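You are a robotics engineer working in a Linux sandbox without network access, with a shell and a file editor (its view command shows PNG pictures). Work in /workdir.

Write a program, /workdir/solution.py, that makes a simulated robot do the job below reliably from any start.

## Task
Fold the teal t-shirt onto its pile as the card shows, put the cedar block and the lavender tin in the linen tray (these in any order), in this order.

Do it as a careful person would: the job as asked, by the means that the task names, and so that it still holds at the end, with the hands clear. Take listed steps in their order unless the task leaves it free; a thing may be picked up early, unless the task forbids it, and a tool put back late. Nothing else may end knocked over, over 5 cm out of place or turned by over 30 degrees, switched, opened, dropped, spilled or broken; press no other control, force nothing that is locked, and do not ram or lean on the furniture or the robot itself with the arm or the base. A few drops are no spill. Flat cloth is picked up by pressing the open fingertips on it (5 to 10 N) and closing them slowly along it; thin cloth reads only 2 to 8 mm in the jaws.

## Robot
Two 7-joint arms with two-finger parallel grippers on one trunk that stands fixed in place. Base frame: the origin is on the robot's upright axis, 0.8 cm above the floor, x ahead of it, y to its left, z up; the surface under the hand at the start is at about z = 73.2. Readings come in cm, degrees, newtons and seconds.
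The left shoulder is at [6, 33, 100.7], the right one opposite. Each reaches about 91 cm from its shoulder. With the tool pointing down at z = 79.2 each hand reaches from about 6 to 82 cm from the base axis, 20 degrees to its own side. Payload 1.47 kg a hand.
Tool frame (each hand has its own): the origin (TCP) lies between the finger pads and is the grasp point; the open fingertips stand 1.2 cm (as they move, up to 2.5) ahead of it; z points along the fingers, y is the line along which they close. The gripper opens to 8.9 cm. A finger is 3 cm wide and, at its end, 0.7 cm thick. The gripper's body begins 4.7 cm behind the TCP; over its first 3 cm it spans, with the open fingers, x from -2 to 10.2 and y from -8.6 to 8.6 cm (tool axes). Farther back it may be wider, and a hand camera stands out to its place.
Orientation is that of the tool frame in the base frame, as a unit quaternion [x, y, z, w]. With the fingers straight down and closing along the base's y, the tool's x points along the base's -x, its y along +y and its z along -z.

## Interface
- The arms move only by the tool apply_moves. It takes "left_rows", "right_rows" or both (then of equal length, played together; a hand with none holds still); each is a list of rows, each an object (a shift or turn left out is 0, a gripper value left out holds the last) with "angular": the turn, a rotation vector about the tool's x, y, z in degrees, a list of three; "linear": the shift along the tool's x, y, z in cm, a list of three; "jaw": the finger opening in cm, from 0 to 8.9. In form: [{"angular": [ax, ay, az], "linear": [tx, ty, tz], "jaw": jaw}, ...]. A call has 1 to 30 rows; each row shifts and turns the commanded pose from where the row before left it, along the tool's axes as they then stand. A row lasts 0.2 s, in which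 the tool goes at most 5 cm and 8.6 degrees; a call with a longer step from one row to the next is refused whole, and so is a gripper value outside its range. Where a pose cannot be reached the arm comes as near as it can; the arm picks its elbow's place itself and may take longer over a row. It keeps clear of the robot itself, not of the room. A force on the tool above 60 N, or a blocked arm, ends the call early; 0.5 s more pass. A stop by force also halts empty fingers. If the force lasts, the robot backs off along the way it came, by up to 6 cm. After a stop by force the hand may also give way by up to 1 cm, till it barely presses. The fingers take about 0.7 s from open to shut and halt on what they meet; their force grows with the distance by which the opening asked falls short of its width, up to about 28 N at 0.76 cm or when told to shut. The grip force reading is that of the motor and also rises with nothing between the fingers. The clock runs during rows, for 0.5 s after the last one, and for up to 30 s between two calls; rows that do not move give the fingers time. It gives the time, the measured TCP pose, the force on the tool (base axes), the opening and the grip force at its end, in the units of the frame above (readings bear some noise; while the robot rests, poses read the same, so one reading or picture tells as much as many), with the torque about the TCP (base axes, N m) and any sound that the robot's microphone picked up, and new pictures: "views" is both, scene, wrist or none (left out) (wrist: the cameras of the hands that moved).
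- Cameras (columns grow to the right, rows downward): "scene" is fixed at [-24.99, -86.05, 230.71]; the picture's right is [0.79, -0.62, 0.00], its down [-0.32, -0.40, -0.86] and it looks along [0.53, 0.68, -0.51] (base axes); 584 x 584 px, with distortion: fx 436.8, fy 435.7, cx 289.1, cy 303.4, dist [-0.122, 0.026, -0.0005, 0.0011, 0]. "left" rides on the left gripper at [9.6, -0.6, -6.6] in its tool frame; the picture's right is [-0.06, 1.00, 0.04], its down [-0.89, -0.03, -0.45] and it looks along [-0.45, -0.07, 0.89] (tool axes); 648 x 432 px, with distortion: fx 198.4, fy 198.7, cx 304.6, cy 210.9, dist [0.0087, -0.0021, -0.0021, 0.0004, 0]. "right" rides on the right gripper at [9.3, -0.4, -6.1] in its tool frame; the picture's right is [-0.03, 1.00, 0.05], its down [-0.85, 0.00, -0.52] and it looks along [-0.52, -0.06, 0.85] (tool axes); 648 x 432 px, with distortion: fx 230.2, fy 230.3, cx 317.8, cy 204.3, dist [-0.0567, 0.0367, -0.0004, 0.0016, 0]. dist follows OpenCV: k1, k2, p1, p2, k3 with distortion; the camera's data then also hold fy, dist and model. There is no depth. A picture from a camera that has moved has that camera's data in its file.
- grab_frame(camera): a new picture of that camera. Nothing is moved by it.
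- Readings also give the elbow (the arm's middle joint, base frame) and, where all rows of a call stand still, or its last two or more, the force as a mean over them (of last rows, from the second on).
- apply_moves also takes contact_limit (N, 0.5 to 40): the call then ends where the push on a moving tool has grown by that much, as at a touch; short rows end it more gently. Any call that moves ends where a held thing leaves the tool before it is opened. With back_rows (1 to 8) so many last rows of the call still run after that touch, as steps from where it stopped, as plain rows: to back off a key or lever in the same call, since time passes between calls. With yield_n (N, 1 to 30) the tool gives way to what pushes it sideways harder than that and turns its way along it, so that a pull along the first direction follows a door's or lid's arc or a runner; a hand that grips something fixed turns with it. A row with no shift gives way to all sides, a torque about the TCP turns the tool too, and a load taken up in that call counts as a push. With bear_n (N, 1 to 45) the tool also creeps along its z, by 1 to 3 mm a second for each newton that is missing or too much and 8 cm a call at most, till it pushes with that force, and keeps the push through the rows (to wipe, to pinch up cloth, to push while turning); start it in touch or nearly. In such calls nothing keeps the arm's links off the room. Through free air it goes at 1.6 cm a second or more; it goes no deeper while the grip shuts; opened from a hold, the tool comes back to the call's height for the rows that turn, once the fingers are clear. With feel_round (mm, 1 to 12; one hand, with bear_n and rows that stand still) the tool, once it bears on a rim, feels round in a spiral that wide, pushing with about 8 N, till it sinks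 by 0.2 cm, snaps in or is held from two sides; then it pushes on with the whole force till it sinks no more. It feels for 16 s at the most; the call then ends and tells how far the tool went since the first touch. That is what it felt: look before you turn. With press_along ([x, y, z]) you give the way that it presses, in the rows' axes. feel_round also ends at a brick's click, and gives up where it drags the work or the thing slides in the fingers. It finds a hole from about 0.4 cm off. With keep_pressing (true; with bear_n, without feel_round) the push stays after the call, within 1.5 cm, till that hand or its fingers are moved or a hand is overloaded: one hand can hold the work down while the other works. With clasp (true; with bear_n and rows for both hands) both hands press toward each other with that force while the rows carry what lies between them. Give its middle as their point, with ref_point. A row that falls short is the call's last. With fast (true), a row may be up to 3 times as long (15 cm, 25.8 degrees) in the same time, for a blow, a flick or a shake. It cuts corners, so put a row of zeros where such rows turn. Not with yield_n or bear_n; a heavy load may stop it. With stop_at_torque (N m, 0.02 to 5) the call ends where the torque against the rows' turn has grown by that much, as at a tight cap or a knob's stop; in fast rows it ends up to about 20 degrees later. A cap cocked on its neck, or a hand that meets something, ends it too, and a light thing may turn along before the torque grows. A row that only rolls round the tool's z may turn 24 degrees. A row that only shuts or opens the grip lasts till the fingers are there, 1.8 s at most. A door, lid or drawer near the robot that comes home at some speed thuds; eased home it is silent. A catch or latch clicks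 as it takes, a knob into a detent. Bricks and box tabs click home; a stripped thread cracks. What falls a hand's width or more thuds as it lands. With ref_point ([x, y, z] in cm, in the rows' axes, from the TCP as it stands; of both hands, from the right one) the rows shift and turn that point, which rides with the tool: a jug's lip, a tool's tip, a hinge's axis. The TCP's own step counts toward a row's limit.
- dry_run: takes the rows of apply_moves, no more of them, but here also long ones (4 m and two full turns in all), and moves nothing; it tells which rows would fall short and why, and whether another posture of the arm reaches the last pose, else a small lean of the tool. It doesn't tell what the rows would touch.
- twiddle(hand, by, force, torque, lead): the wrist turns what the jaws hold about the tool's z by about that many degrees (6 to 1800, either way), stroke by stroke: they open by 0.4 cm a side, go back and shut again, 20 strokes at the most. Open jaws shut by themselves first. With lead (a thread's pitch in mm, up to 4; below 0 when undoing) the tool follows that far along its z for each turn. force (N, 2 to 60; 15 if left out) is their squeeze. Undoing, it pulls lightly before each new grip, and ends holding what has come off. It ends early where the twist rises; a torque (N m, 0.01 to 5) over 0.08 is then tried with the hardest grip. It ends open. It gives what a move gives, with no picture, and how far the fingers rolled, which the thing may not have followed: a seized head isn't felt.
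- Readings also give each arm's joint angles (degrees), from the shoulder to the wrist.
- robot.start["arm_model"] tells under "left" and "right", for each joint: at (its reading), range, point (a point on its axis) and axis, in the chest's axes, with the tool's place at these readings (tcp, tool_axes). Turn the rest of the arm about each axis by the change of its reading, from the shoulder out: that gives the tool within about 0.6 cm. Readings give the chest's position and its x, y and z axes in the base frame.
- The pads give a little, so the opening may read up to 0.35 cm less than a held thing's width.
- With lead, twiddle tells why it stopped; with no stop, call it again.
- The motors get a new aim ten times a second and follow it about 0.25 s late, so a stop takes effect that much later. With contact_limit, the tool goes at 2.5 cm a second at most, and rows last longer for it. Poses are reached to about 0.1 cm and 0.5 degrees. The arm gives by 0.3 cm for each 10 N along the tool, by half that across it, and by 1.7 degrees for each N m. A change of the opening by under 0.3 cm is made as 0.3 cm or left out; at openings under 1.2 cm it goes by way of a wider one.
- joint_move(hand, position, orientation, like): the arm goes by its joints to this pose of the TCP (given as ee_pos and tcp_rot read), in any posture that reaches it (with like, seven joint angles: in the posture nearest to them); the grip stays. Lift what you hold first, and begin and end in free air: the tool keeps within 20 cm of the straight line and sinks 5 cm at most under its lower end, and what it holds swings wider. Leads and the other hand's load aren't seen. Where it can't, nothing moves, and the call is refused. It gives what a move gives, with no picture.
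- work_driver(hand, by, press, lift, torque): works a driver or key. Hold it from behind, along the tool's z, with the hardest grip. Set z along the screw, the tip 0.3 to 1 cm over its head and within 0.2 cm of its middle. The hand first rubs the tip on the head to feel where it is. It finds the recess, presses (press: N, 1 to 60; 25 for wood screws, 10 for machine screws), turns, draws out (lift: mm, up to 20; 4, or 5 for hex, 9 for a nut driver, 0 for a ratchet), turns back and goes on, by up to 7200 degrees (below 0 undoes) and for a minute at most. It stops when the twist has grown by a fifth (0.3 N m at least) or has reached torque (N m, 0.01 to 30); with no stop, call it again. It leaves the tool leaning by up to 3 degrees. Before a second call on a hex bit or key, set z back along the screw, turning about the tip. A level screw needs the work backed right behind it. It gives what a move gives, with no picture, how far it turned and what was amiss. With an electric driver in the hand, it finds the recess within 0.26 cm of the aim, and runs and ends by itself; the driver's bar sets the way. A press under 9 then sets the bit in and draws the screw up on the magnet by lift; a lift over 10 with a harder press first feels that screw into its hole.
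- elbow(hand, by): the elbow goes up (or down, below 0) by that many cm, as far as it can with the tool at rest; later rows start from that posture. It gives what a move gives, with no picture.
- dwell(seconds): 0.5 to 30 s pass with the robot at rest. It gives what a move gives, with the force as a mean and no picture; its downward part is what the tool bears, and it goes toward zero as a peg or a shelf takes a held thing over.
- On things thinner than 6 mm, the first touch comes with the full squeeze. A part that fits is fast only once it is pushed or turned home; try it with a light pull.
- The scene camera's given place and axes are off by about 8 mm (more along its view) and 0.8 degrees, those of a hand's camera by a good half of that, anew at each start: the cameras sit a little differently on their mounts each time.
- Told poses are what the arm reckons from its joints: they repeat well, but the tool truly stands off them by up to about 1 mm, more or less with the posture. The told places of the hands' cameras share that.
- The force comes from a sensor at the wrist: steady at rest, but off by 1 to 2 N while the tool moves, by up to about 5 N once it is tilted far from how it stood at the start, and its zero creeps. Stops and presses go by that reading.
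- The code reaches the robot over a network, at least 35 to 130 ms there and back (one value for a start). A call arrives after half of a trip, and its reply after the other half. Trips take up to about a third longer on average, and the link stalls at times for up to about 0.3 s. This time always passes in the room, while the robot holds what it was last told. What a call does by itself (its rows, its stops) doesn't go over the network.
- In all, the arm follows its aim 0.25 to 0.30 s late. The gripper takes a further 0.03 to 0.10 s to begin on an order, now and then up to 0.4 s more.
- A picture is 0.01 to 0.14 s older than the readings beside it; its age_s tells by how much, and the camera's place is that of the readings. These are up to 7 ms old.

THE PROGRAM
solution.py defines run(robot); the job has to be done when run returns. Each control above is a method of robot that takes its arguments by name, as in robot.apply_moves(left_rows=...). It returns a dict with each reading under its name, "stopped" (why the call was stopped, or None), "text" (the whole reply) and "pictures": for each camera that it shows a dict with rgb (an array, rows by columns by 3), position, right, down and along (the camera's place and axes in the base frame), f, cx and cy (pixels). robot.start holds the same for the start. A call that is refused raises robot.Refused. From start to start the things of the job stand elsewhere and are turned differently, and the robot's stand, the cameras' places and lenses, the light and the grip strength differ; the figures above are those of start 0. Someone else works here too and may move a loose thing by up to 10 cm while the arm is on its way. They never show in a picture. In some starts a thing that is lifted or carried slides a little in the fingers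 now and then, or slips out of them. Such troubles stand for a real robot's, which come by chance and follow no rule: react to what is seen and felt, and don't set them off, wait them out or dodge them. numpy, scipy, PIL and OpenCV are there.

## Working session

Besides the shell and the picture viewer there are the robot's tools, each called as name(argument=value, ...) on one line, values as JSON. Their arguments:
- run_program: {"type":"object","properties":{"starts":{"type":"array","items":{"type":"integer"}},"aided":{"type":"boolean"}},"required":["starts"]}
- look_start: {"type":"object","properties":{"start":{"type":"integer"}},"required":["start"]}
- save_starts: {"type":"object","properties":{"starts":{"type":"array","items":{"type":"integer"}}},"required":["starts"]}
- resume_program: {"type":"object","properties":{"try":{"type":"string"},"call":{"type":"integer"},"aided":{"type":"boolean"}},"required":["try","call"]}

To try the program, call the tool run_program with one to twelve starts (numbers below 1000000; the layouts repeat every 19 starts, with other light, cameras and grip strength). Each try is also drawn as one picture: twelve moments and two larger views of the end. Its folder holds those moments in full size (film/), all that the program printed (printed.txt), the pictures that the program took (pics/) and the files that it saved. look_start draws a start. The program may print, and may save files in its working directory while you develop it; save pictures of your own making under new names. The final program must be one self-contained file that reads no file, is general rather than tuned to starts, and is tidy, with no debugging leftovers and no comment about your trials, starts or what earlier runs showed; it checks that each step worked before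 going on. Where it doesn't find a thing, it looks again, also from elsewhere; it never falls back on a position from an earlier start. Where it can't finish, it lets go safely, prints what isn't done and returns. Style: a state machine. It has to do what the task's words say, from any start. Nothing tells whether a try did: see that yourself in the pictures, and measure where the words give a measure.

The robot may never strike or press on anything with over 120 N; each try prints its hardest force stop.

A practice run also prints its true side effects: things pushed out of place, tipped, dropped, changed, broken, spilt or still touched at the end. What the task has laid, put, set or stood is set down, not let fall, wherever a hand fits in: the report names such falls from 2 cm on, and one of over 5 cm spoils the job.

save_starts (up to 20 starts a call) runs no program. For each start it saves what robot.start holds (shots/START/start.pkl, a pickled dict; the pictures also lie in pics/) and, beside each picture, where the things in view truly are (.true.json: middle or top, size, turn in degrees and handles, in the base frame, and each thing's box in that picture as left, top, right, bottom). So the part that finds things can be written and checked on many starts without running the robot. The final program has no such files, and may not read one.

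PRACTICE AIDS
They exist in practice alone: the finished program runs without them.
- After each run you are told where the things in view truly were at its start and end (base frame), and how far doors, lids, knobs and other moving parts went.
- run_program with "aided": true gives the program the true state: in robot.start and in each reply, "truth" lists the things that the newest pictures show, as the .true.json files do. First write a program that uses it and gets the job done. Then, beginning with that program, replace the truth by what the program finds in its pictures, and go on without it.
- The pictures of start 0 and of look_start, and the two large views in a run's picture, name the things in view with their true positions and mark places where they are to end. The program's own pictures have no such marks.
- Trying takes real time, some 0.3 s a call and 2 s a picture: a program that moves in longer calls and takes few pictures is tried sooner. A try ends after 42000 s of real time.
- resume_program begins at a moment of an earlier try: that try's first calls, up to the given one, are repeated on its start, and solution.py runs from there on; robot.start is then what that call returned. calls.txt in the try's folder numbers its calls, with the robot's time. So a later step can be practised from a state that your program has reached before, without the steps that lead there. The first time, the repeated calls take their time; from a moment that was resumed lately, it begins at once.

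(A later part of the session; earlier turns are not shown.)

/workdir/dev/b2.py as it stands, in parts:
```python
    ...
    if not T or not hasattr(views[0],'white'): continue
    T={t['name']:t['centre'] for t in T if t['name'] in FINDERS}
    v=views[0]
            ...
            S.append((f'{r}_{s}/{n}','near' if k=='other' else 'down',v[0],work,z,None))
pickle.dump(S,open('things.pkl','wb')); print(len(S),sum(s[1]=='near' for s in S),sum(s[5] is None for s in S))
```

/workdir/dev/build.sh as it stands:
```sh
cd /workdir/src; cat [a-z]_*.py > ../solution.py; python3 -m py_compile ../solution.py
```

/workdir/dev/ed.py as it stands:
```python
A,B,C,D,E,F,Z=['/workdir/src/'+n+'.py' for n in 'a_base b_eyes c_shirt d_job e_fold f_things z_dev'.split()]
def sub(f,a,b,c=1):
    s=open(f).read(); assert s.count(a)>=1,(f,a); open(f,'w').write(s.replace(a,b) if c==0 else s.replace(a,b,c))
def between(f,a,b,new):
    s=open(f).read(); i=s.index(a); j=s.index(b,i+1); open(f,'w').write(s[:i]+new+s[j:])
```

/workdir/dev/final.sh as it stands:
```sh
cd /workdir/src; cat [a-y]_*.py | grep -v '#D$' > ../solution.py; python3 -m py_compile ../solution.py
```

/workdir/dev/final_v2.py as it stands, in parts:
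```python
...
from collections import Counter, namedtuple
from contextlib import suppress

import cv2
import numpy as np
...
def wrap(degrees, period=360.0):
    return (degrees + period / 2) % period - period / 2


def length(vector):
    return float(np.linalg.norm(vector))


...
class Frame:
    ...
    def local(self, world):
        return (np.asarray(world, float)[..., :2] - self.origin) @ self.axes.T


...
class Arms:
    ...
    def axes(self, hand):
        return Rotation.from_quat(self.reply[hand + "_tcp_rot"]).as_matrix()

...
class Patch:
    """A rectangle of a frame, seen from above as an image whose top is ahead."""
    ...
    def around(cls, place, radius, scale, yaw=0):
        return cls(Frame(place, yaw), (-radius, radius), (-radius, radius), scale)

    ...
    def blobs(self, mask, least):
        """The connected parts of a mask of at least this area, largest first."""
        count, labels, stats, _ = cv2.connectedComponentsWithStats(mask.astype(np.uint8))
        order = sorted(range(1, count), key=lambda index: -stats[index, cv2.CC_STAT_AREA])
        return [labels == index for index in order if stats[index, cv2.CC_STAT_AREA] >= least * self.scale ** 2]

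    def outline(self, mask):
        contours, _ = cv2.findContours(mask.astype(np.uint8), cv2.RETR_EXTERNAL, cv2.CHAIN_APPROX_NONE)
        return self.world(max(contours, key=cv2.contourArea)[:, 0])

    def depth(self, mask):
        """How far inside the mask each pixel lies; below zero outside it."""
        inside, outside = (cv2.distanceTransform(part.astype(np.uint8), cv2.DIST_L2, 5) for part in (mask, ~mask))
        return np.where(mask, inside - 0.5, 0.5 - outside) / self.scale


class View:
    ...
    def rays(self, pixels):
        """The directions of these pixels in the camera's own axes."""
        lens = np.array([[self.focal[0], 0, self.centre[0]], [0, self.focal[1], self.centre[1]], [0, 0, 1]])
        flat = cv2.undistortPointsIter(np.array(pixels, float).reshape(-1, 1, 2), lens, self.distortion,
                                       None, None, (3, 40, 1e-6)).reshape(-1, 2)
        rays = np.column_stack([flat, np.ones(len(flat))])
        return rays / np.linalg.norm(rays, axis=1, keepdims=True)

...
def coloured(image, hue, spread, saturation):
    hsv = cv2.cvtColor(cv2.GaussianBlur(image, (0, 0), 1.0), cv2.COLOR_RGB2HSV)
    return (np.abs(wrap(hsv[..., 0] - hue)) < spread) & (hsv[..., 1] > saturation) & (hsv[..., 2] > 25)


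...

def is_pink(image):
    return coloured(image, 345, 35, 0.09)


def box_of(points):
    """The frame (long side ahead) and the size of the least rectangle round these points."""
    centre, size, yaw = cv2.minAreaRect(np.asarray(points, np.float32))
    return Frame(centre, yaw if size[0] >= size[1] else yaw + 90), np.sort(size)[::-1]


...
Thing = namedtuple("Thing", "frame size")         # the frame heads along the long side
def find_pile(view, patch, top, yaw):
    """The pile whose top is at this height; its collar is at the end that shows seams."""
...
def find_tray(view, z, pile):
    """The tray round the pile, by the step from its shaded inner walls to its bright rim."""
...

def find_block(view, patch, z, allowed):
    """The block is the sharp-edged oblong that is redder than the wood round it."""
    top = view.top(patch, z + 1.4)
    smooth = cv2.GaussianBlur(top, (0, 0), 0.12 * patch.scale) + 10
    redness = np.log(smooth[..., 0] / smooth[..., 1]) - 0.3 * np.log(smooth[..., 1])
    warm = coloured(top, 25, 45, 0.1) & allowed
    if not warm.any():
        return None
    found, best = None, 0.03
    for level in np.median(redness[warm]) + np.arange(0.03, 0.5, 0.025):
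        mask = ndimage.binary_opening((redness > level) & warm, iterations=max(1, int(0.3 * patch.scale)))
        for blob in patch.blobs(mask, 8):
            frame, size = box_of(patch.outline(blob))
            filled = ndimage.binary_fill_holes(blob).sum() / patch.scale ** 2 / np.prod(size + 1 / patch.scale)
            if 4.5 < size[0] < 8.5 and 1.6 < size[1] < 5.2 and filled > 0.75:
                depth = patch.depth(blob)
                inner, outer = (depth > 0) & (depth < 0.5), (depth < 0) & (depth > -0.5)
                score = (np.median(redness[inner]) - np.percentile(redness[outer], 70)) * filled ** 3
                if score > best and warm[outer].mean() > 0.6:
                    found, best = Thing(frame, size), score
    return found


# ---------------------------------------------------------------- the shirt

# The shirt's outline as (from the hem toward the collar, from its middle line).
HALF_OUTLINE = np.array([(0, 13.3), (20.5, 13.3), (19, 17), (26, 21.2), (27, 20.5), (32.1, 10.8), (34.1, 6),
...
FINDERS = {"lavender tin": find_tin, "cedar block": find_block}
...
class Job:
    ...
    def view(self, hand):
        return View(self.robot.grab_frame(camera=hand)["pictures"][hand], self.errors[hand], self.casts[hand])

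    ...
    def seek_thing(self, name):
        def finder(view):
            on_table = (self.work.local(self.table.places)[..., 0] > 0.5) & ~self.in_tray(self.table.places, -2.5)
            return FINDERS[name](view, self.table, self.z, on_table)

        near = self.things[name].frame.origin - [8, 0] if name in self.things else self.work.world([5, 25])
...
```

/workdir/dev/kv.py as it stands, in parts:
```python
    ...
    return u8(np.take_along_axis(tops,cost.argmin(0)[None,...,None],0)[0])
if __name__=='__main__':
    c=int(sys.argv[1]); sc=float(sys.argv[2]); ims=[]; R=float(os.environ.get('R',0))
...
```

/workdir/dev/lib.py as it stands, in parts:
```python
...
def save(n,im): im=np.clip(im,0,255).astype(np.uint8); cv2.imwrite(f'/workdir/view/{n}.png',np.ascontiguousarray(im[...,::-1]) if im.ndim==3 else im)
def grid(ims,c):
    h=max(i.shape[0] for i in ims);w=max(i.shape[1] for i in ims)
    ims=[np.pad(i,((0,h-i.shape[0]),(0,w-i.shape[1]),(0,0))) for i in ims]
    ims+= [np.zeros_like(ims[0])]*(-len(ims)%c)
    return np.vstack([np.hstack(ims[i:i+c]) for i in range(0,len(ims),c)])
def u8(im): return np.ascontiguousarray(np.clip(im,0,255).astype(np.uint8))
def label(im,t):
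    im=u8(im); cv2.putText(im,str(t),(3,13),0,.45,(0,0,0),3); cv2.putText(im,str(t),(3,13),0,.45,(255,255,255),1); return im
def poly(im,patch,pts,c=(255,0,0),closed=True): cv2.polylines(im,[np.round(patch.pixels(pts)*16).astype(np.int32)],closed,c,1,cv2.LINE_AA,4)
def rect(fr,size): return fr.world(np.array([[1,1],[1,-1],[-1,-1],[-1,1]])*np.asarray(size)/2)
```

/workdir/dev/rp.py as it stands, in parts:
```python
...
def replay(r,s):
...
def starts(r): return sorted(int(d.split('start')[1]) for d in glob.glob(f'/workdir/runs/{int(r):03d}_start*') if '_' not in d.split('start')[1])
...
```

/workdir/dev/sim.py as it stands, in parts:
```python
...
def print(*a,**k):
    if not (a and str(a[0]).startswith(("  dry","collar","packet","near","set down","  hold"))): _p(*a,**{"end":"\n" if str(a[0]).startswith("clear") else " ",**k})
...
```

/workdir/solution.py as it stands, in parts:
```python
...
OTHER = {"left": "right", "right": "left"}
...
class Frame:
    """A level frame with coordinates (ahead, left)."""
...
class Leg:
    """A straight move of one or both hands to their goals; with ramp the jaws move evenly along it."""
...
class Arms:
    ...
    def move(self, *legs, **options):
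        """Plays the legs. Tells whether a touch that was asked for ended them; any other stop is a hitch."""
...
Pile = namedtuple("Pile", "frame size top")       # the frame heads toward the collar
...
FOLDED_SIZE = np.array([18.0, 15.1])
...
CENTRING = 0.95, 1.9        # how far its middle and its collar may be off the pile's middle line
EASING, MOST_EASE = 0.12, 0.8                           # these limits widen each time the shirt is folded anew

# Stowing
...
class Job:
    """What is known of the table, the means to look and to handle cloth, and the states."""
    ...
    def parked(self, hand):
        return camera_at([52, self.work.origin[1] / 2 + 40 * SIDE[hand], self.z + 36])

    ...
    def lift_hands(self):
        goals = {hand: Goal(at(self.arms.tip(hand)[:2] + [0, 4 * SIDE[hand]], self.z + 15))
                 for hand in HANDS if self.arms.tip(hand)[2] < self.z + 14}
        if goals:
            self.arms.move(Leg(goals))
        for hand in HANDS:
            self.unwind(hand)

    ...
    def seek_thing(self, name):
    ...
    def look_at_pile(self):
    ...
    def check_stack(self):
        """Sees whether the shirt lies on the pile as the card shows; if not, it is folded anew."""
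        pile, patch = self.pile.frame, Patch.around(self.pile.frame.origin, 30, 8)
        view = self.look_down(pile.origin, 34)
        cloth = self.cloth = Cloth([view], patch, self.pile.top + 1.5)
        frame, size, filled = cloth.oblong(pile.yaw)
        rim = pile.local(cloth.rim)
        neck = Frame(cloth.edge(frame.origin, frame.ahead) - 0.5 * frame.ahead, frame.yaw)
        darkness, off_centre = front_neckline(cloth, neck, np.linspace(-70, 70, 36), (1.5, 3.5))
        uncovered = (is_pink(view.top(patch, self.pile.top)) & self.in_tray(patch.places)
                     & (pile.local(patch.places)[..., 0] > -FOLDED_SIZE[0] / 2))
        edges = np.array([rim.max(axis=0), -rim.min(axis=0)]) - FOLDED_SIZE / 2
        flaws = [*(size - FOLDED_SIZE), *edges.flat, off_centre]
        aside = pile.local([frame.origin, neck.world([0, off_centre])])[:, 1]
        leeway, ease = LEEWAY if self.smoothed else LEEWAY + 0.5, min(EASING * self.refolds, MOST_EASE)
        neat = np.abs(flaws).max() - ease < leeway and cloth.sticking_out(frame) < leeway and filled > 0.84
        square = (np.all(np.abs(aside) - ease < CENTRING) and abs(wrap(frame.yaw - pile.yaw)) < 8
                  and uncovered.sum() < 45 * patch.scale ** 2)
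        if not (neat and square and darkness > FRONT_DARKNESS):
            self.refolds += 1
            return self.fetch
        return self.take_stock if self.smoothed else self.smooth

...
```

View /workdir/view/a.png

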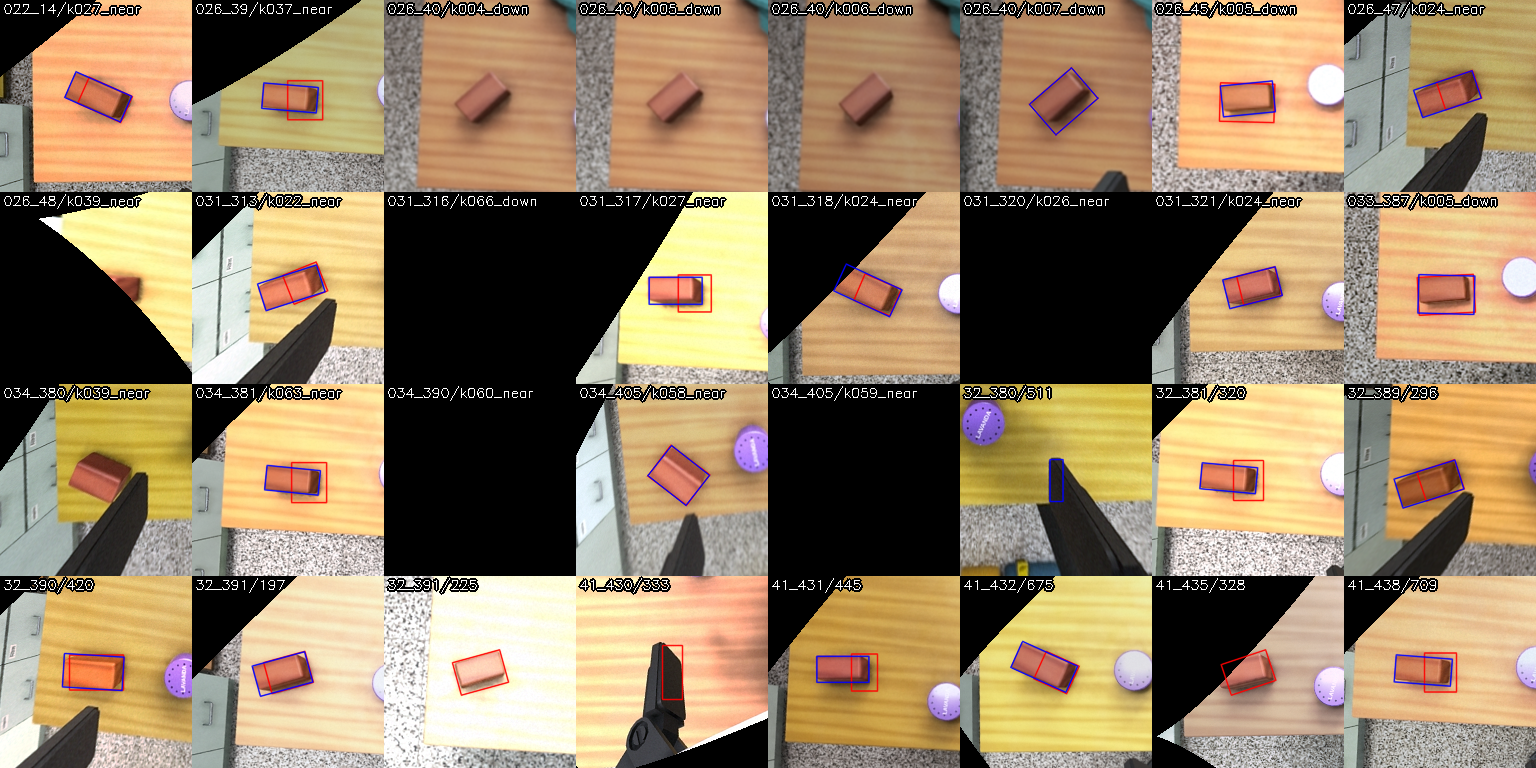

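```bash
cd /workdir/dev; cat > e36.py <<'EOF'
from ed import *
t=open(B).read(); i=t.index('def find_block(')
t=t[:i]+'''def find_block(view, patch, z, allowed):
    """The block is the sharp-edged oblong that is redder, by its tone or by its hue, than the wood all round it."""
    top = view.top(patch, z + 1.4)
    warm = is_warm(top) & allowed
    if not warm.any():
        return None
    smooth = cv2.GaussianBlur(top, (0, 0), 0.12 * patch.scale) + 10
    tone = np.log(smooth[..., 0] / smooth[..., 1]) - 0.3 * np.log(smooth[..., 1])
    hue = wrap(25 - cv2.cvtColor(smooth, cv2.COLOR_RGB2HSV)[..., 0]) / 90
    found, best = None, 0.03
    for redness, level in product((tone, hue), np.arange(0.03, 0.5, 0.025)):
        mask = (redness > np.median(redness[warm]) + level) & warm
        for blob in patch.blobs(ndimage.binary_opening(mask, iterations=max(1, int(0.3 * patch.scale))), 8):
            frame, size = box_of(patch.outline(blob))
            filled = ndimage.binary_fill_holes(blob).sum() / patch.scale ** 2 / np.prod(size + 1 / patch.scale)
            if 4.5 < size[0] < 8.5 and 1.6 < size[1] < 5.2 and filled > 0.75:
                depth = patch.depth(blob)
                inner, outer = (depth > 0) & (depth < 0.5), (depth < 0) & (depth > -0.5)
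                score = (np.median(redness[inner]) - np.percentile(redness[outer], 70)) * filled ** 3
                surrounded = warm[outer].sum() / patch.scale ** 2 / size.sum() > 0.6
                if score > best and surrounded and np.median(top[blob, 0]) > 0.35 * np.median(top[warm, 0]):
                    found, best = Thing(frame, size), score
    return found


'''
open(B,'w').write(t)
sub(A,"from contextlib import suppress\n","from contextlib import suppress\nfrom itertools import product\n")
sub(B,'''def is_pink(image):''','''def is_warm(image):
    """Wood and linen, also where they lie in shadow or the light glares on them."""
    return coloured(image, 25, 45, 0.1) | (image[..., :2].min(axis=-1) > 245)


def is_pink(image):''')
sub(B,'''    def depth(self, mask):
        """How far inside the mask''','''    def hull(self, mask):
        """The convex hull of a mask's largest part."""
        hull = np.zeros(self.shape, np.uint8)
        for blob in self.blobs(mask, 0)[:1]:
            cv2.fillConvexPoly(hull, cv2.convexHull(cv2.findNonZero(blob.astype(np.uint8))), 1)
        return hull > 0

    def depth(self, mask):
        """How far inside the mask''')
sub(D,"""            return FINDERS[name](view, self.table, self.z, on_table)
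""","""            on_table &= self.table.hull(is_warm(view.top(self.table, self.z)) & on_table)
            return FINDERS[name](view, self.table, self.z, on_table)
""")
EOF
python3 e36.py; sh final.sh; python3 - <<'EOF'
t=open('b2.py').read().replace("T={t['name']:t['centre'] for","T={t['name']:[*t['centre'],t['yaw']] for"); open('b2.py','w').write(t)
EOF
python3 b2.py 2>&1 | tail -1; cat > b3.py <<'EOF'
from kv import *
import runpy,time
O=runpy.run_path('final_v2.py')
S=pickle.load(open('things.pkl','rb'))
def one(i):
    n,kind,v,work,z,T=S[i]; o=[]; E=[]
    for name,fn in FINDERS.items():
        t0=time.time()
        if kind=='down':
            pa=Patch(work,(-5,48),(-70,70),5); al=(work.local(pa.places)[...,0]>.5)&(work.local(pa.places)[...,1]>-20)
            a=O[fn.__name__](v,pa,z,al); t0=time.time(); b=fn(v,pa,z,al&pa.hull(is_warm(v.top(pa,z))&al))
        else:
            ray=v.axes@v.rays([(324,215)])[0]; c=v.position+ray*(z-v.position[2])/ray[2]
            a=O[fn.__name__](v,Patch.around(c,15,8),z,True)
            if T and name in T and length(np.array(T[name][:2])-c[:2])<7: c=np.array(T[name])
            elif a and length(a.frame.origin-c[:2])<7: c=a.frame.origin
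            else: a=None; c=c+1e-9
            b=fn(v,Patch.around(c[:2]+[.4,-.3],9,8),z,True)
        t=np.array(T[name][:2]) if T and name in T else None
        same=(a is None)==(b is None) and (a is None or length(a.frame.origin-b.frame.origin)<.6 and np.abs(a.size-b.size).max()<1.3)
        bad=b and t is not None and length(b.frame.origin-t)>1
        miss=not b and kind=='down' and t is not None and length(t-v.position[:2])<22
        if a and b and t is not None and 'block' in name: E.append([kind=='near',*[x for q in (a,b) for x in (length(q.frame.origin-t),abs(wrap(q.frame.yaw-T[name][3],180)),*q.size)],time.time()-t0])
        if not same or bad or miss:
            c=(b or a).frame.origin if b or a else t; pv=Patch.around(c,10,8); im=u8(v.top(pv,z+1.4))
            for q,col in (a,(255,0,0)),(b,(0,0,255)):
                if q: poly(im,pv,rect(q.frame,q.size),col)
            o.append((f"{n} {name} old {a and (a.frame.origin,a.size)} new {b and (b.frame.origin,b.size)} true {t}",label(im,n[:24].replace('start',''))))
    return o,E
if __name__=='__main__':
    from multiprocessing import Pool
    Q=Pool(2).map(one,range(len(S))); R=sum((q[0] for q in Q),[]); E=np.array(sum((q[1] for q in Q),[]))
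    np.set_printoptions(precision=2)
    for k in 0,1: e=E[E[:,0]==k]; print(len(e),'mean',e.mean(0),'\n max',e.max(0),'\n min',e.min(0))
    for t,_ in R: print(t.replace('array',''))
    if R: save('a',grid([i for _,i in R[:40]],10))
EOF
time timeout 570 python3 b3.py
```

```text
587 195 200
281 mean [0.   0.41 1.69 6.64 3.91 0.41 1.73 6.58 3.84 0.43] 
 max [0.   1.08 6.5  7.81 5.19 9.44 8.26 7.81 5.14 0.7 ] 
 min [0.   0.02 0.   5.8  3.2  0.02 0.   4.56 3.   0.29]
51 mean [1.   0.23 1.02 6.63 3.52 0.21 1.02 6.56 3.47 0.11] 
 max [1.   0.65 5.   7.5  4.22 0.66 3.12 7.53 4.29 0.15] 
 min [1.   0.01 0.04 5.82 3.   0.03 0.01 5.78 3.   0.08]
026_start40/k004_down cedar block old None new (([63.4, 37.8]), ([6.4, 4. ])) true [63.7 38.1]
026_start40/k005_down cedar block old None new (([63.4, 37.8]), ([6.2, 3.7])) true [63.7 38.1]
026_start40/k006_down cedar block old None new (([63.3, 37.9]), ([6.2, 3.7])) true [63.7 38.1]
026_start40/k007_down cedar block old (([63.1, 37.2]), ([7., 5.])) new (([63.6, 37.7]), ([6.4, 3.5])) true [63.7 38.1]
027_start53/k005_down cedar block old (([57.4, 45.1]), ([6.9, 3.5])) new (([60.9, 36.7]), ([4.6, 4.1])) true [57.6 45.5]
027_start56/k004_down cedar block old (([56.1, 33.8]), ([6.7, 4. ])) new (([56.9, 33.8]), ([5.8, 3.3])) true [56.9 33.8]
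027_start56/k005_down cedar block old (([56.3, 33.7]), ([6.8, 4. ])) new (([56.9, 33.8]), ([5.8, 3.1])) true [56.9 33.8]
027_start58/k005_down cedar block old (([58.6, 26.1]), ([6.2, 4.6])) new (([58.9, 26. ]), ([6. , 3.2])) true [59.1 25.7]
031_start311/k037_near cedar block old None new (([59.8, 34.7]), ([4.5, 4.2])) true [59.8 36.1]
031_start314/k025_near cedar block old None new (([63.6, 35.5]), ([4.6, 2.4])) true [63.5 38.3]
031_start316/k066_down lavender tin old (([70.5, 77.2]), ([4.3, 4.3])) new None true [ 79.1 -29.8]
031_start319/k022_near cedar block old None new (([57.7, 43.8]), ([4.8, 3.9])) true [57.6 45.5]
033_start387/k005_down cedar block old (([59. , 35.4]), ([7. , 4.7])) new (([59. , 35.4]), ([7. , 4.8])) true [59.8 36.1]
034_start387/k029_near cedar block old None new (([60.1, 33.8]), ([4.6, 4.4])) true [59.8 36.1]
034_start387/k030_near cedar block old None new (([53.8, -3.6]), ([4.8, 2.6])) true [59.8 36.1]
034_start388/k022_near cedar block old None new (([53.2, 31.6]), ([4.6, 2.3])) true [53.2 35. ]
034_start390/k056_near cedar block old None new (([63.5, 35. ]), ([4.6, 2.2])) true [63.5 38.3]
32_381/333 cedar block old (([58.9, 25.9]), ([6. , 4.4])) new (([59. , 25.8]), ([5.4, 3. ])) true None
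32_387/783 lavender tin old (([67.8, 47.3]), ([6.8, 6.8])) new (([61.3, 25.9]), ([5.6, 5.6])) true None
32_387/786 cedar block old None new (([60.1, 33.6]), ([4.6, 4.4])) true None
32_388/279 cedar block old None new (([53.2, 31.6]), ([4.6, 2.2])) true None
32_388/307 cedar block old None new (([61.9,  4.2]), ([6.9, 3.9])) true None
32_390/420 cedar block old None new (([63.5, 35.2]), ([4.6, 2.2])) true None
41_430/296 lavender tin old (([47.3, 63.4]), ([7.2, 7.2])) new (([55.6, 36.9]), ([5.5, 5.5])) true None
41_433/195 cedar block old None new (([57.6, 43. ]), ([4.6, 2. ])) true None
41_439/182 cedar block old None new (([63.6, 38. ]), ([6.7, 3.6])) true None
41_439/199 cedar block old None new (([63.8, 37.9]), ([6.7, 3.8])) true None
41_440/208 cedar block old None new (([56.5, 46.6]), ([4.8, 2.8])) true None
real	2m43.309s
user	5m11.727s
sys	0m7.876s
```

View /workdir/view/a.png

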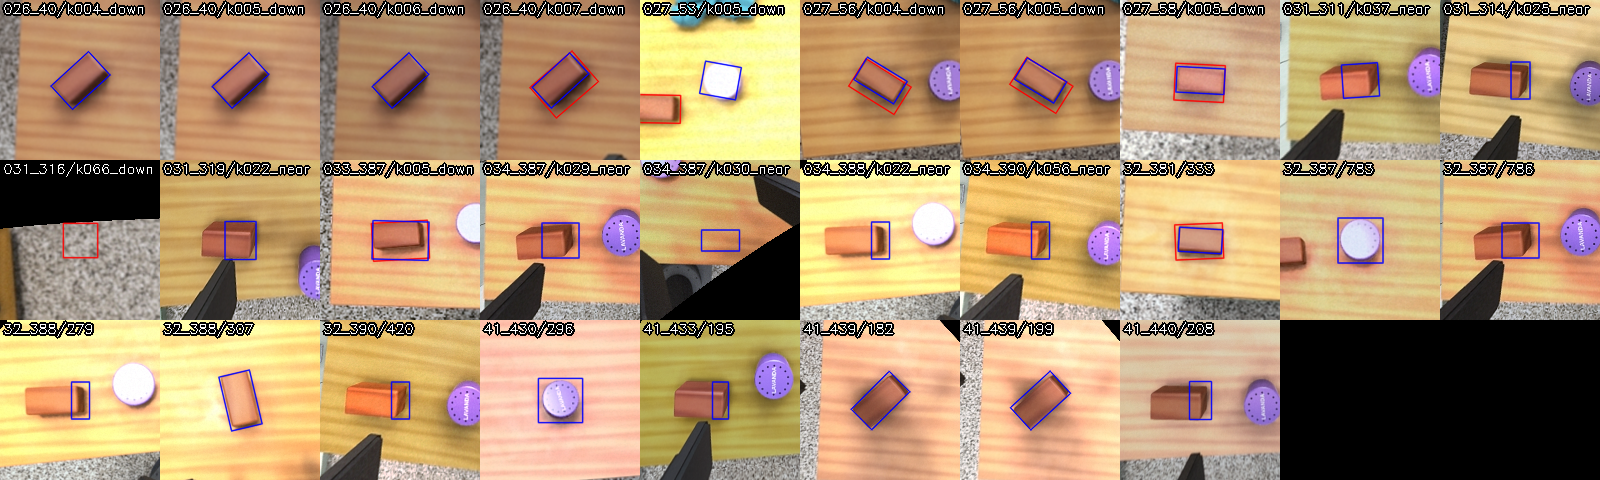

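```bash
cd /workdir/dev; cat > e37.py <<'EOF'
from ed import *
sub(B,"""    found, best = None, 0.03
    for redness, level in product((tone, hue), np.arange(0.03, 0.5, 0.025)):
        mask = (redness > np.median(redness[warm]) + level) & warm
""","""    reddish = coloured(top, 20, 40, 0.1) & allowed
    found, best = None, 0.04
    for redness, level in product((tone, hue), np.arange(0.03, 0.5, 0.025)):
        mask = (redness > np.median(redness[warm]) + level) & reddish
""")
sub(B,"""                surrounded = warm[outer].sum() / patch.scale ** 2 / size.sum() > 0.6
""","""                surrounded = warm[outer].mean() > 0.6 and blob[1:-1, 1:-1].sum() == blob.sum()
""")
sub(B,"""                    found, best = Thing(frame, size), score
""","""                    found, best = Thing(frame, size), score
    find_block.best = best  #D
""")
EOF
python3 e37.py; sh build.sh; sed -i 's/,time.time()-t0\])/,find_block.best])/; s/for k in 0,1: e=E\[E\[:,0\]==k\];/for k in 0,1: e=E[E[:,0]==k]; print(np.sort(e[:,-1])[:12]);/' b3.py; time timeout 570 python3 b3.py
```

```text
[0.05 0.05 0.06 0.06 0.06 0.06 0.06 0.07 0.07 0.07 0.07 0.07]
281 mean [0.   0.41 1.69 6.64 3.91 0.38 1.71 6.58 3.83 0.16] 
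 max [0.   1.08 6.5  7.81 5.19 1.05 6.5  7.81 5.14 0.32] 
 min [0.   0.02 0.   5.8  3.2  0.02 0.   5.4  3.   0.05]
[0.09 0.1  0.11 0.11 0.12 0.13 0.13 0.13 0.14 0.14 0.14 0.14]
51 mean [1.   0.23 1.02 6.63 3.52 0.21 1.02 6.56 3.47 0.2 ] 
 max [1.   0.65 5.   7.5  4.22 0.66 3.12 7.53 4.29 0.32] 
 min [1.   0.01 0.04 5.82 3.   0.03 0.01 5.78 3.   0.09]
026_start40/k004_down cedar block old None new (([63.4, 37.8]), ([6.4, 4. ])) true [63.7 38.1]
026_start40/k005_down cedar block old None new (([63.4, 37.8]), ([6.2, 3.7])) true [63.7 38.1]
026_start40/k006_down cedar block old None new (([63.3, 37.9]), ([6.2, 3.7])) true [63.7 38.1]
026_start40/k007_down cedar block old (([63.1, 37.2]), ([7., 5.])) new (([63.6, 37.7]), ([6.4, 3.5])) true [63.7 38.1]
027_start56/k004_down cedar block old (([56.1, 33.8]), ([6.7, 4. ])) new (([56.9, 33.8]), ([5.8, 3.3])) true [56.9 33.8]
027_start56/k005_down cedar block old (([56.3, 33.7]), ([6.8, 4. ])) new (([56.9, 33.8]), ([5.8, 3.1])) true [56.9 33.8]
027_start58/k005_down cedar block old (([58.6, 26.1]), ([6.2, 4.6])) new (([58.9, 26. ]), ([6. , 3.2])) true [59.1 25.7]
031_start316/k066_down lavender tin old (([70.5, 77.2]), ([4.3, 4.3])) new None true [ 79.1 -29.8]
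033_start387/k005_down cedar block old (([59. , 35.4]), ([7. , 4.7])) new (([59. , 35.4]), ([7. , 4.8])) true [59.8 36.1]
32_381/333 cedar block old (([58.9, 25.9]), ([6. , 4.4])) new (([59. , 25.8]), ([5.4, 3. ])) true None
32_387/783 lavender tin old (([67.8, 47.3]), ([6.8, 6.8])) new (([61.3, 25.9]), ([5.6, 5.6])) true None
41_430/296 lavender tin old (([47.3, 63.4]), ([7.2, 7.2])) new (([55.6, 36.9]), ([5.5, 5.5])) true None
41_430/330 cedar block old (([82.2, -5.1]), ([6.2, 4.4])) new None true None
41_439/182 cedar block old None new (([63.6, 38. ]), ([6.7, 3.6])) true None
41_439/199 cedar block old None new (([63.8, 37.9]), ([6.7, 3.8])) true None
real	2m36.346s
user	4m59.374s
sys	0m7.626s
```

```bash
cd /workdir/dev; cat > b4.py <<'EOF'
from rp import *
import runpy
O=runpy.run_path('final_v2.py')
S={s[0]:s for s in pickle.load(open('things.pkl','rb'))}
ims=[]
n,kind,v,work,z,T=S['41_430/330']
pa=Patch(work,(-5,48),(-70,70),5); al=(work.local(pa.places)[...,0]>.5)&(work.local(pa.places)[...,1]>-20); h=pa.hull(is_warm(v.top(pa,z))&al)
print(work.local([82.2,-5.1]), find_block(v,pa,z,al),find_block.best, find_block(v,pa,z,True),find_block.best)
im=u8(v.top(pa,z+1.4)*(.6+.4*h[...,None])); ims.append(cv2.resize(im[:,300:565],(240,240)))
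for r in 32,41:
  for s in starts(r):
    z,work,ev=replay(r,s); k,n,(v,*_)=ev[-1]
    if k!='down': continue
    i=max(i for i,e in enumerate(ev) if e[0]=='final' and ev[i-1][0]=='down'); w=ev[i-1][2][0]
    pl=find_pile(w,Patch.around(w.position[:2]-[3,0],22,8),z+4.4,work.yaw); tr=find_tray(v,z,pl)
    patch=Patch(tr.frame,(-14,2),(-15,15),8); a,l=np.moveaxis(tr.frame.local(patch.places),-1,0)
    inside=(a<0)&(abs(l)<tr.width/2)&(pl.frame.local(patch.places)[...,0]>10)
    b=find_block(v,patch,z+.4,inside); print(s,b and (tr.frame.local(b.frame.origin),b.size),round(find_block.best,2),end='; ')
    im=u8(v.top(patch,z+1.8))
    if b: poly(im,patch,rect(b.frame,b.size),(0,0,255))
    ims.append(label(np.pad(im,((0,112),(0,0),(0,0))),str(s)))
save('a',grid(ims,8))
EOF
python3 b4.py 2>&1 | sed 's/array//g'
```

```text
[ 33.5 -17.6] None 0.04 None 0.04
380 (([-4.2,  4.4]), ([6.5, 3.6])) 0.23; 381 (([-4.1,  4.5]), ([5.9, 3. ])) 0.26; 382 (([-3.9,  4.4]), ([6.8, 3.6])) 0.22; 383 (([-4.4,  4.6]), ([6.5, 3.5])) 0.23; 384 (([-4.3,  4.4]), ([6.9, 3.6])) 0.25; 386 (([-4.2,  2.9]), ([6.5, 3.4])) 0.24; 387 (([-4.2,  4.2]), ([6.4, 3.9])) 0.22; 388 (([-4.6,  4.3]), ([6.8, 3.9])) 0.21; 389 (([-4.4,  4.5]), ([6. , 3.3])) 0.21; 390 (([-4.2,  4.5]), ([6.3, 3.3])) 0.28; 391 (([-4.2,  4.5]), ([6.1, 3.3])) 0.26; 430 (([-4.1,  4.4]), ([6. , 3.3])) 0.3; 431 (([-3.9,  4.6]), ([6. , 3.1])) 0.28; 432 (([-4.5,  4.2]), ([6.8, 3.6])) 0.23; 433 (([-3.7,  4.5]), ([6.8, 3.5])) 0.2; 434 (([-4.1,  4.5]), ([6.1, 3.3])) 0.27; 435 (([-3.8,  4.8]), ([6.4, 3.4])) 0.28; 436 (([-3.9,  4.6]), ([5.9, 3. ])) 0.26; 437 (([-4.1,  4.2]), ([6.3, 3.6])) 0.23; 438 (([-4.1,  4.3]), ([5.8, 3.1])) 0.28; 440 (([-4.3,  4.4]), ([6.6, 3.8])) 0.25; 441 (([-4.1,  4.6]), ([7. , 3.9])) 0.2; 
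```

View /workdir/view/a.png

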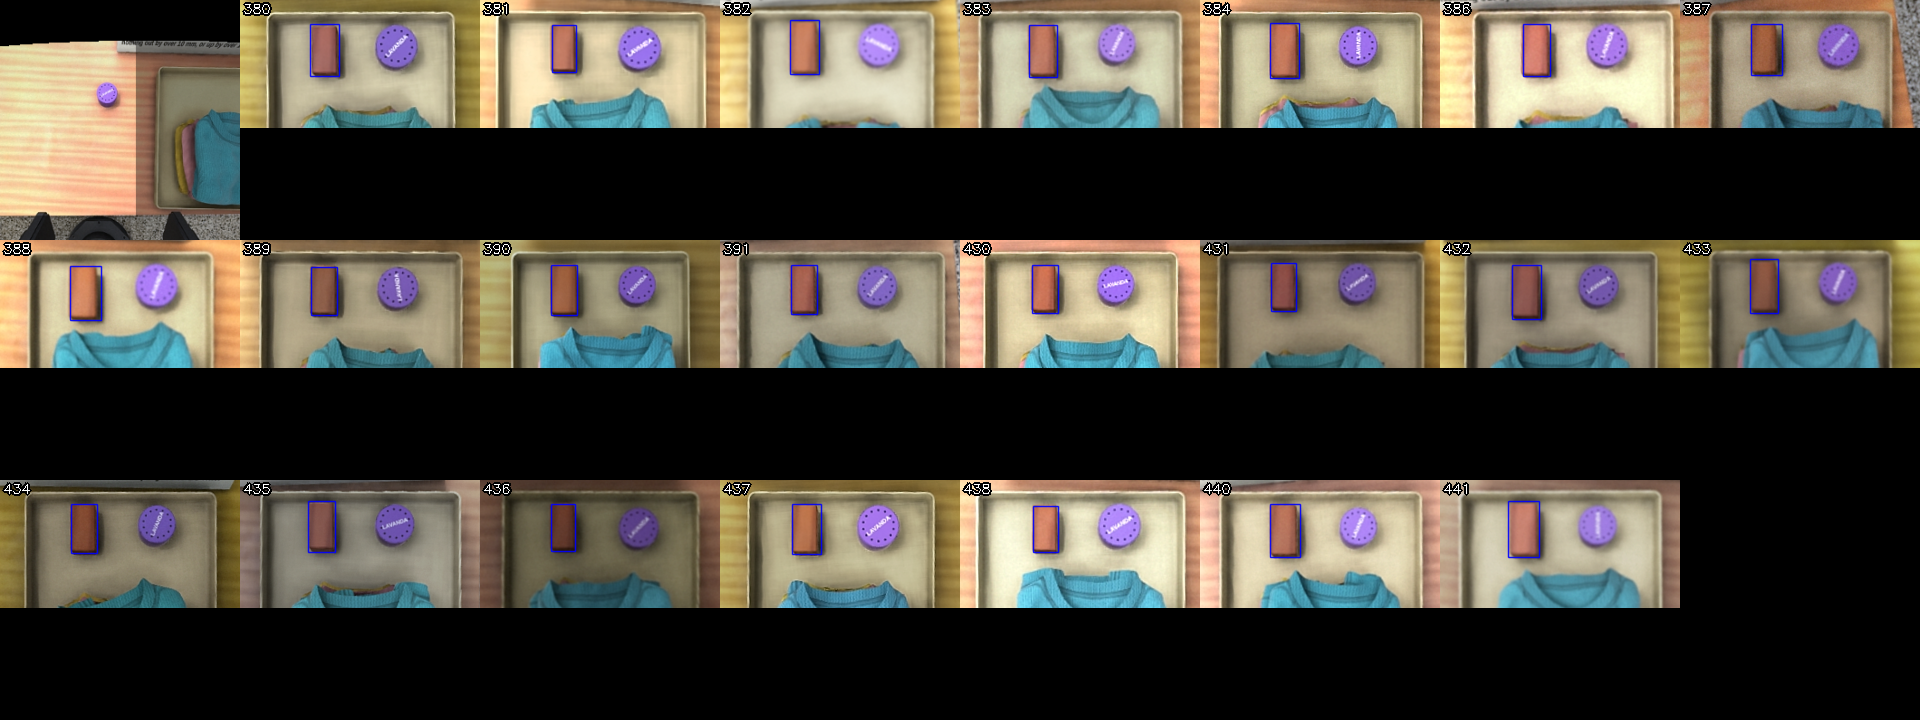

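```bash
cd /workdir; grep -h "^z " runs/034_start*/printed.txt | sed -E 's/.*pile (\[[^]]*\]) ([-0-9.]+) (\[[^]]*\]).*/\3/' | tr '\n' ' '; python3 - <<'EOF'
import json,glob
f=sorted(glob.glob('/workdir/shots/*/*.true.json')+glob.glob('/workdir/shots/*/pics/*.true.json'))
seen=set()
for x in f[:200]:
    T=json.load(open(x)); T=T if isinstance(T,list) else T.get('things',[])
    for t in T:
        if 'folded' in t['name']:
            k=str(t.get('size'))
            if k not in seen: seen.add(k); print(x[-40:],t)
EOF
```

```text
[17.  15.8] [16.8 15.5] [17.1 15.8] [17.2 16.1] [17.1 16. ] [16.8 15.7] [17.  15.8] [17.  15.7] [16.9 15.7] [17.  15.7] [17.3 16. ] [17.2 15.9] /workdir/shots/0/pics/000_left.true.json {'name': 'folded baby t-shirt', 'centre': [63.5, -32.1, 76.6], 'size': [16.3, 17.8, 2.0], 'yaw': -88.0, 'tilt': 0, 'foot_top_z': [75.6, 77.6], 'box': [-35, 246, 82, 311]}
```

View /workdir/runs/041_start433/film.png

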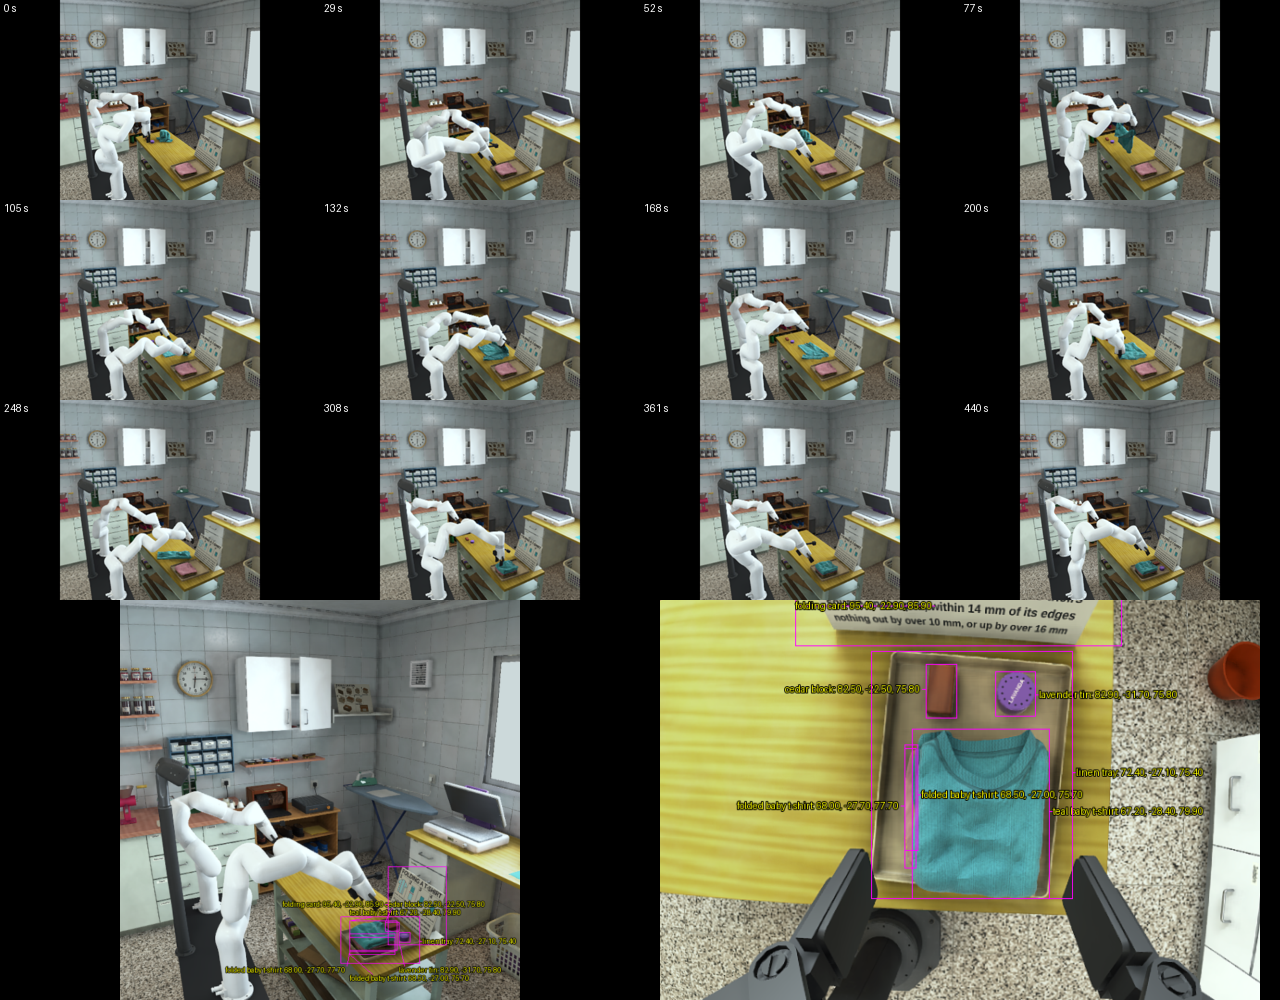

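```bash
cd /workdir/dev; for r in 29 30 31 34; do echo run $r; ALL=1 timeout 200 python3 fw.py $r 2>/dev/null | sed -E 's/ L .* top/ top/' | tr '\n' ';' ; echo; done
```

```text
run 29
43/04_final top 4.3 mid 1.6;
run 30
43/04_final top 4.1 mid 1.6;
run 31
311/32_final top 4.3 mid 1.5;311/34_final top 2.9 mid 1.1;312/19_final top 4.4 mid 1.7;312/21_final top 3.3 mid 1.3;313/17_final top 4.1 mid 1.5;313/19_final top 3.0 mid 1.2;314/20_final top 3.7 mid 1.4;314/22_final top 2.9 mid 1.2;315/20_final top 3.6 mid 1.5;315/22_final top 2.7 mid 1.2;316/20_final top 4.4 mid 1.7;316/41_final top 5.2 mid 1.6;316/43_final top 3.4 mid 1.1;316/55_final top 4.5 mid 1.4;316/57_final top 3.1 mid 1.1;317/22_final top 4.0 mid 1.6;317/24_final top 2.9 mid 1.3;318/19_final top 4.9 mid 2.0;318/21_final top 3.2 mid 1.4;319/17_final top 4.9 mid 1.6;319/19_final top 3.4 mid 1.2;320/17_final top 5.1 mid 1.7;320/19_final top 3.1 mid 1.2;321/19_final top 4.4 mid 1.5;321/21_final top 2.7 mid 1.2;322/29_final top 5.0 mid 1.6;322/31_final top 3.1 mid 1.2;
run 34
380/34_final top 5.3 mid 1.3;380/36_final top 3.8 mid 1.1;381/35_final top 4.5 mid 1.6;381/58_final top 4.4 mid 1.5;381/60_final top 3.0 mid 1.2;383/17_final top 4.8 mid 1.5;383/19_final top 3.3 mid 1.2;385/35_final top 4.4 mid 1.6;385/60_final top 4.0 mid 1.6;386/17_final top 4.7 mid 1.5;386/19_final top 2.9 mid 1.2;387/24_final top 4.4 mid 1.6;387/26_final top 3.0 mid 1.2;388/17_final top 4.3 mid 1.5;388/19_final top 3.0 mid 1.2;390/17_final top 5.3 mid 1.6;390/19_final top 3.3 mid 1.2;390/33_final top 4.0 mid 1.4;390/51_final top 4.8 mid 1.6;390/53_final top 3.0 mid 1.1;399/18_final top 3.6 mid 1.4;399/37_final top 5.0 mid 1.6;399/39_final top 3.2 mid 1.2;402/38_final top 4.7 mid 1.6;404/17_final top 5.3 mid 1.6;405/20_final top 4.4 mid 1.5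;405/22_final top 3.0 mid 1.2;405/53_final top 4.7 mid 1.7;405/55_final top 3.1 mid 1.3;
```

```bash
cd /workdir/dev; cat > e38.py <<'EOF'
from ed import *
sub(D,"""EASING, MOST_EASE = 0.12, 0.8                           # these limits widen each time the shirt is folded anew
""","""EASING = (4, 8), (0, 0.8)   # after so many new foldings these limits are so much wider
""")
sub(E,"""        edges = np.array([rim.max(axis=0), -rim.min(axis=0)]) - FOLDED_SIZE / 2
        flaws = [*(size - FOLDED_SIZE), *edges.flat, off_centre]
""","""        edges = np.array([rim.max(axis=0), -rim.min(axis=0)])
        flaws = [*size - FOLDED_SIZE, *(edges - FOLDED_SIZE / 2).flat, *edges[:, 1] - self.pile.size[1] / 2, off_centre]
""")
sub(E,"min(EASING * self.refolds, MOST_EASE)","np.interp(self.refolds, *EASING)")
sub(E,"abs(wrap(frame.yaw - pile.yaw)) < 8\n","abs(wrap(frame.yaw - pile.yaw)) < 7 + 4 * ease\n")
EOF
python3 e38.py; sh final.sh; cd ..; awk 'length>120' solution.py; cat > dev/c1.py <<'EOF'
"""check_stack replayed on the pictures of a final-build run"""
from rp import *
for r in sys.argv[1:]:
  for s in starts(r):
    z,work,ev=replay(r,s); o=[]
    for i,(k,n,v) in enumerate(ev):
        if k!='final': continue
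        if ev[i-1][0]=='down':
            w=ev[i-1][2][0]; j=Job(Rb); j.z,j.work=z,work; j.pile=Pile(Frame(w.position[:2]-[3,0],0),None,z+4.4); j.look_down=lambda *a:w; j.look_at_pile()
        j.smoothed=ev[i-1][0]=='final'; j.look_down=lambda *a:v[0]; o.append(j.check_stack().__name__[:5]+f'({j.pile.size[1]:.1f})'*(not j.smoothed))
    print(s,*o)
EOF
cd dev; python3 c1.py 32 41; grep -n -A32 "def pick(self)" ../solution.py
```

```text
1458:    def pick(self):
1459-        """Takes the wanted thing: with the right hand if that reaches it well, else with the left."""
1460-        thing = self.things[self.wanted]
1461-        place, axes = at(thing.frame.origin, self.z), self.pick_axes("right", thing)
1462-        handy = (abs(wrap(bearing(axes[:, 2]) - outward("right", place))) < 45
1463-                 and stretch("right", place, axes) < EASY_STRETCH)
1464-        hand = "right" if handy or place[1] < -15 else "left"
1465-        self.lift_hands()
1466-        self.arms.move(Leg({OTHER[hand]: self.parked(OTHER[hand])}))
1467-        for _ in range(4):
1468-            place, axes = thing.frame.origin, self.pick_axes(hand, thing)
1469-            view, = self.look({hand: Goal(at(place - 14 * axes[:2, 2], self.z + 7), axes, WIDE)})
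1470-            thing = FINDERS[self.wanted](view, Patch.around(place, 9, 8), self.z, True) or self.seek_thing(self.wanted)
1471-            self.things[self.wanted] = thing
1472-            if length(thing.frame.origin - place) < 1.5 and abs(self.pick_axes(hand, thing)[:, 1] @ axes[:, 1]) > 0.97:
1473-                break
1474-        axes = self.pick_axes(hand, thing)
1475-        tip = at(thing.frame.origin - 2 * axes[:2, 2], self.z + 0.3)
1476-        self.arms.move(Leg({hand: Goal(tip + 7 * UP, axes, min(thing.size[1] + 2.8, WIDE))}),
1477-                       Leg({hand: Goal(tip + 3.5 * UP)}))
1478-        if self.arms.move(Leg({hand: Goal(tip)}, step=0.5), contact_limit=4) and self.arms.tip(hand)[2] > self.z + 0.8:
1479-            raise Hitch(f"the fingers came down on the {self.wanted}")
1480-        self.arms.move(Leg({hand: Goal(tip + 0.05 * UP, None, 0.0)}, rows=6, ramp=True))
1481-        self.carrier = hand
1482-        self.bring(Leg({hand: Goal(at(tip, self.z + CARRY_HEIGHT))}, step=1.5))
1483-        return self.stow if hand == "right" else self.pass_on
1484-
1485-    def bring(self, *legs):
1486-        self.arms.move(*legs)
1487-        if self.arms.gap(self.carrier) < 1.4:
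1488-            raise Hitch(f"the {self.wanted} is not in the fingers")
1489-
1490-    def set_down(self, floor):Traceback (most recent call last):
  File "/workdir/dev/c1.py", line 10, in <module>
    j.smoothed=ev[i-1][0]=='final'; j.look_down=lambda *a:v[0]; o.append(j.check_stack().__name__[:5]+f'({j.pile.size[1]:.1f})'*(not j.smoothed))
                                                                         ~~~~~~~~~~~~~^^
  File "/tmp/all.py", line 1421, in check_stack
    self.report(view); print('NOTE neck', round(darkness, 2), 'pink', uncovered.sum() // 64, 'flaws', np.array(flaws), aside)  #D
    ^^^^^^^^^^^
AttributeError: 'Job' object has no attribute 'report'
```

```bash
cd /workdir/dev; cat > e39.py <<'EOF'
from ed import *
sub(F,"""            thing = FINDERS[self.wanted](view, Patch.around(place, 9, 8), self.z, True) or self.seek_thing(self.wanted)
""","""            thing = FINDERS[self.wanted](view, Patch.around(place, 9, 8), self.z, True)
            if not thing:
                thing = self.seek_thing(self.wanted)
                self.arms.move(making_way)
""")
sub(F,"""        self.lift_hands()
        self.arms.move(Leg({OTHER[hand]: self.parked(OTHER[hand])}))
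        for _ in range(4):
""","""        making_way = Leg({OTHER[hand]: self.parked(OTHER[hand])})
        self.lift_hands()
        self.arms.move(making_way)
        for _ in range(4):
""")
EOF
python3 e39.py; sh final.sh; sed -i 's/^for r in sys/Job.report=lambda *a:None\nfor r in sys/' c1.py; python3 c1.py 32 41 | grep -v NOTE; cp ../solution.py final_v3.py; grep -c "#D" ../solution.py
```

```text
380 fetch(15.8) smoot(15.8) take_
381 smoot(15.8) take_
382 smoot(16.1) take_
383 fetch(15.7) fetch(15.7) fetch(15.7) take_
384 smoot(15.8) take_
385 fetch(15.9) fetch(15.9) smoot(15.9) fetch fetch(15.9)
386 smoot(16.0) fetch
387 fetch(15.9) fetch(15.9) smoot(15.9) fetch fetch(16.0) smoot(15.9) take_
388 fetch(15.8) smoot(15.8) take_
389 smoot(15.7) take_
390 fetch(15.7) smoot(15.7) take_
391 smoot(15.9) fetch
430 fetch(15.7) smoot(15.7) take_
431 fetch(15.8) fetch(15.8) fetch
432 fetch(15.9) smoot(15.9) fetch smoot(15.9) take_
433 fetch(16.0) fetch
434 fetch(16.5) fetch
435 fetch(16.0) smoot(16.0) take_
436 smoot(15.7) take_
437 smoot(15.5) take_
438 fetch(15.7) fetch(15.6) smoot(15.7) take_
439 smoot(16.1) take_
440 smoot(15.5) take_
441 fetch(15.7) smoot(15.7) take_
0
```

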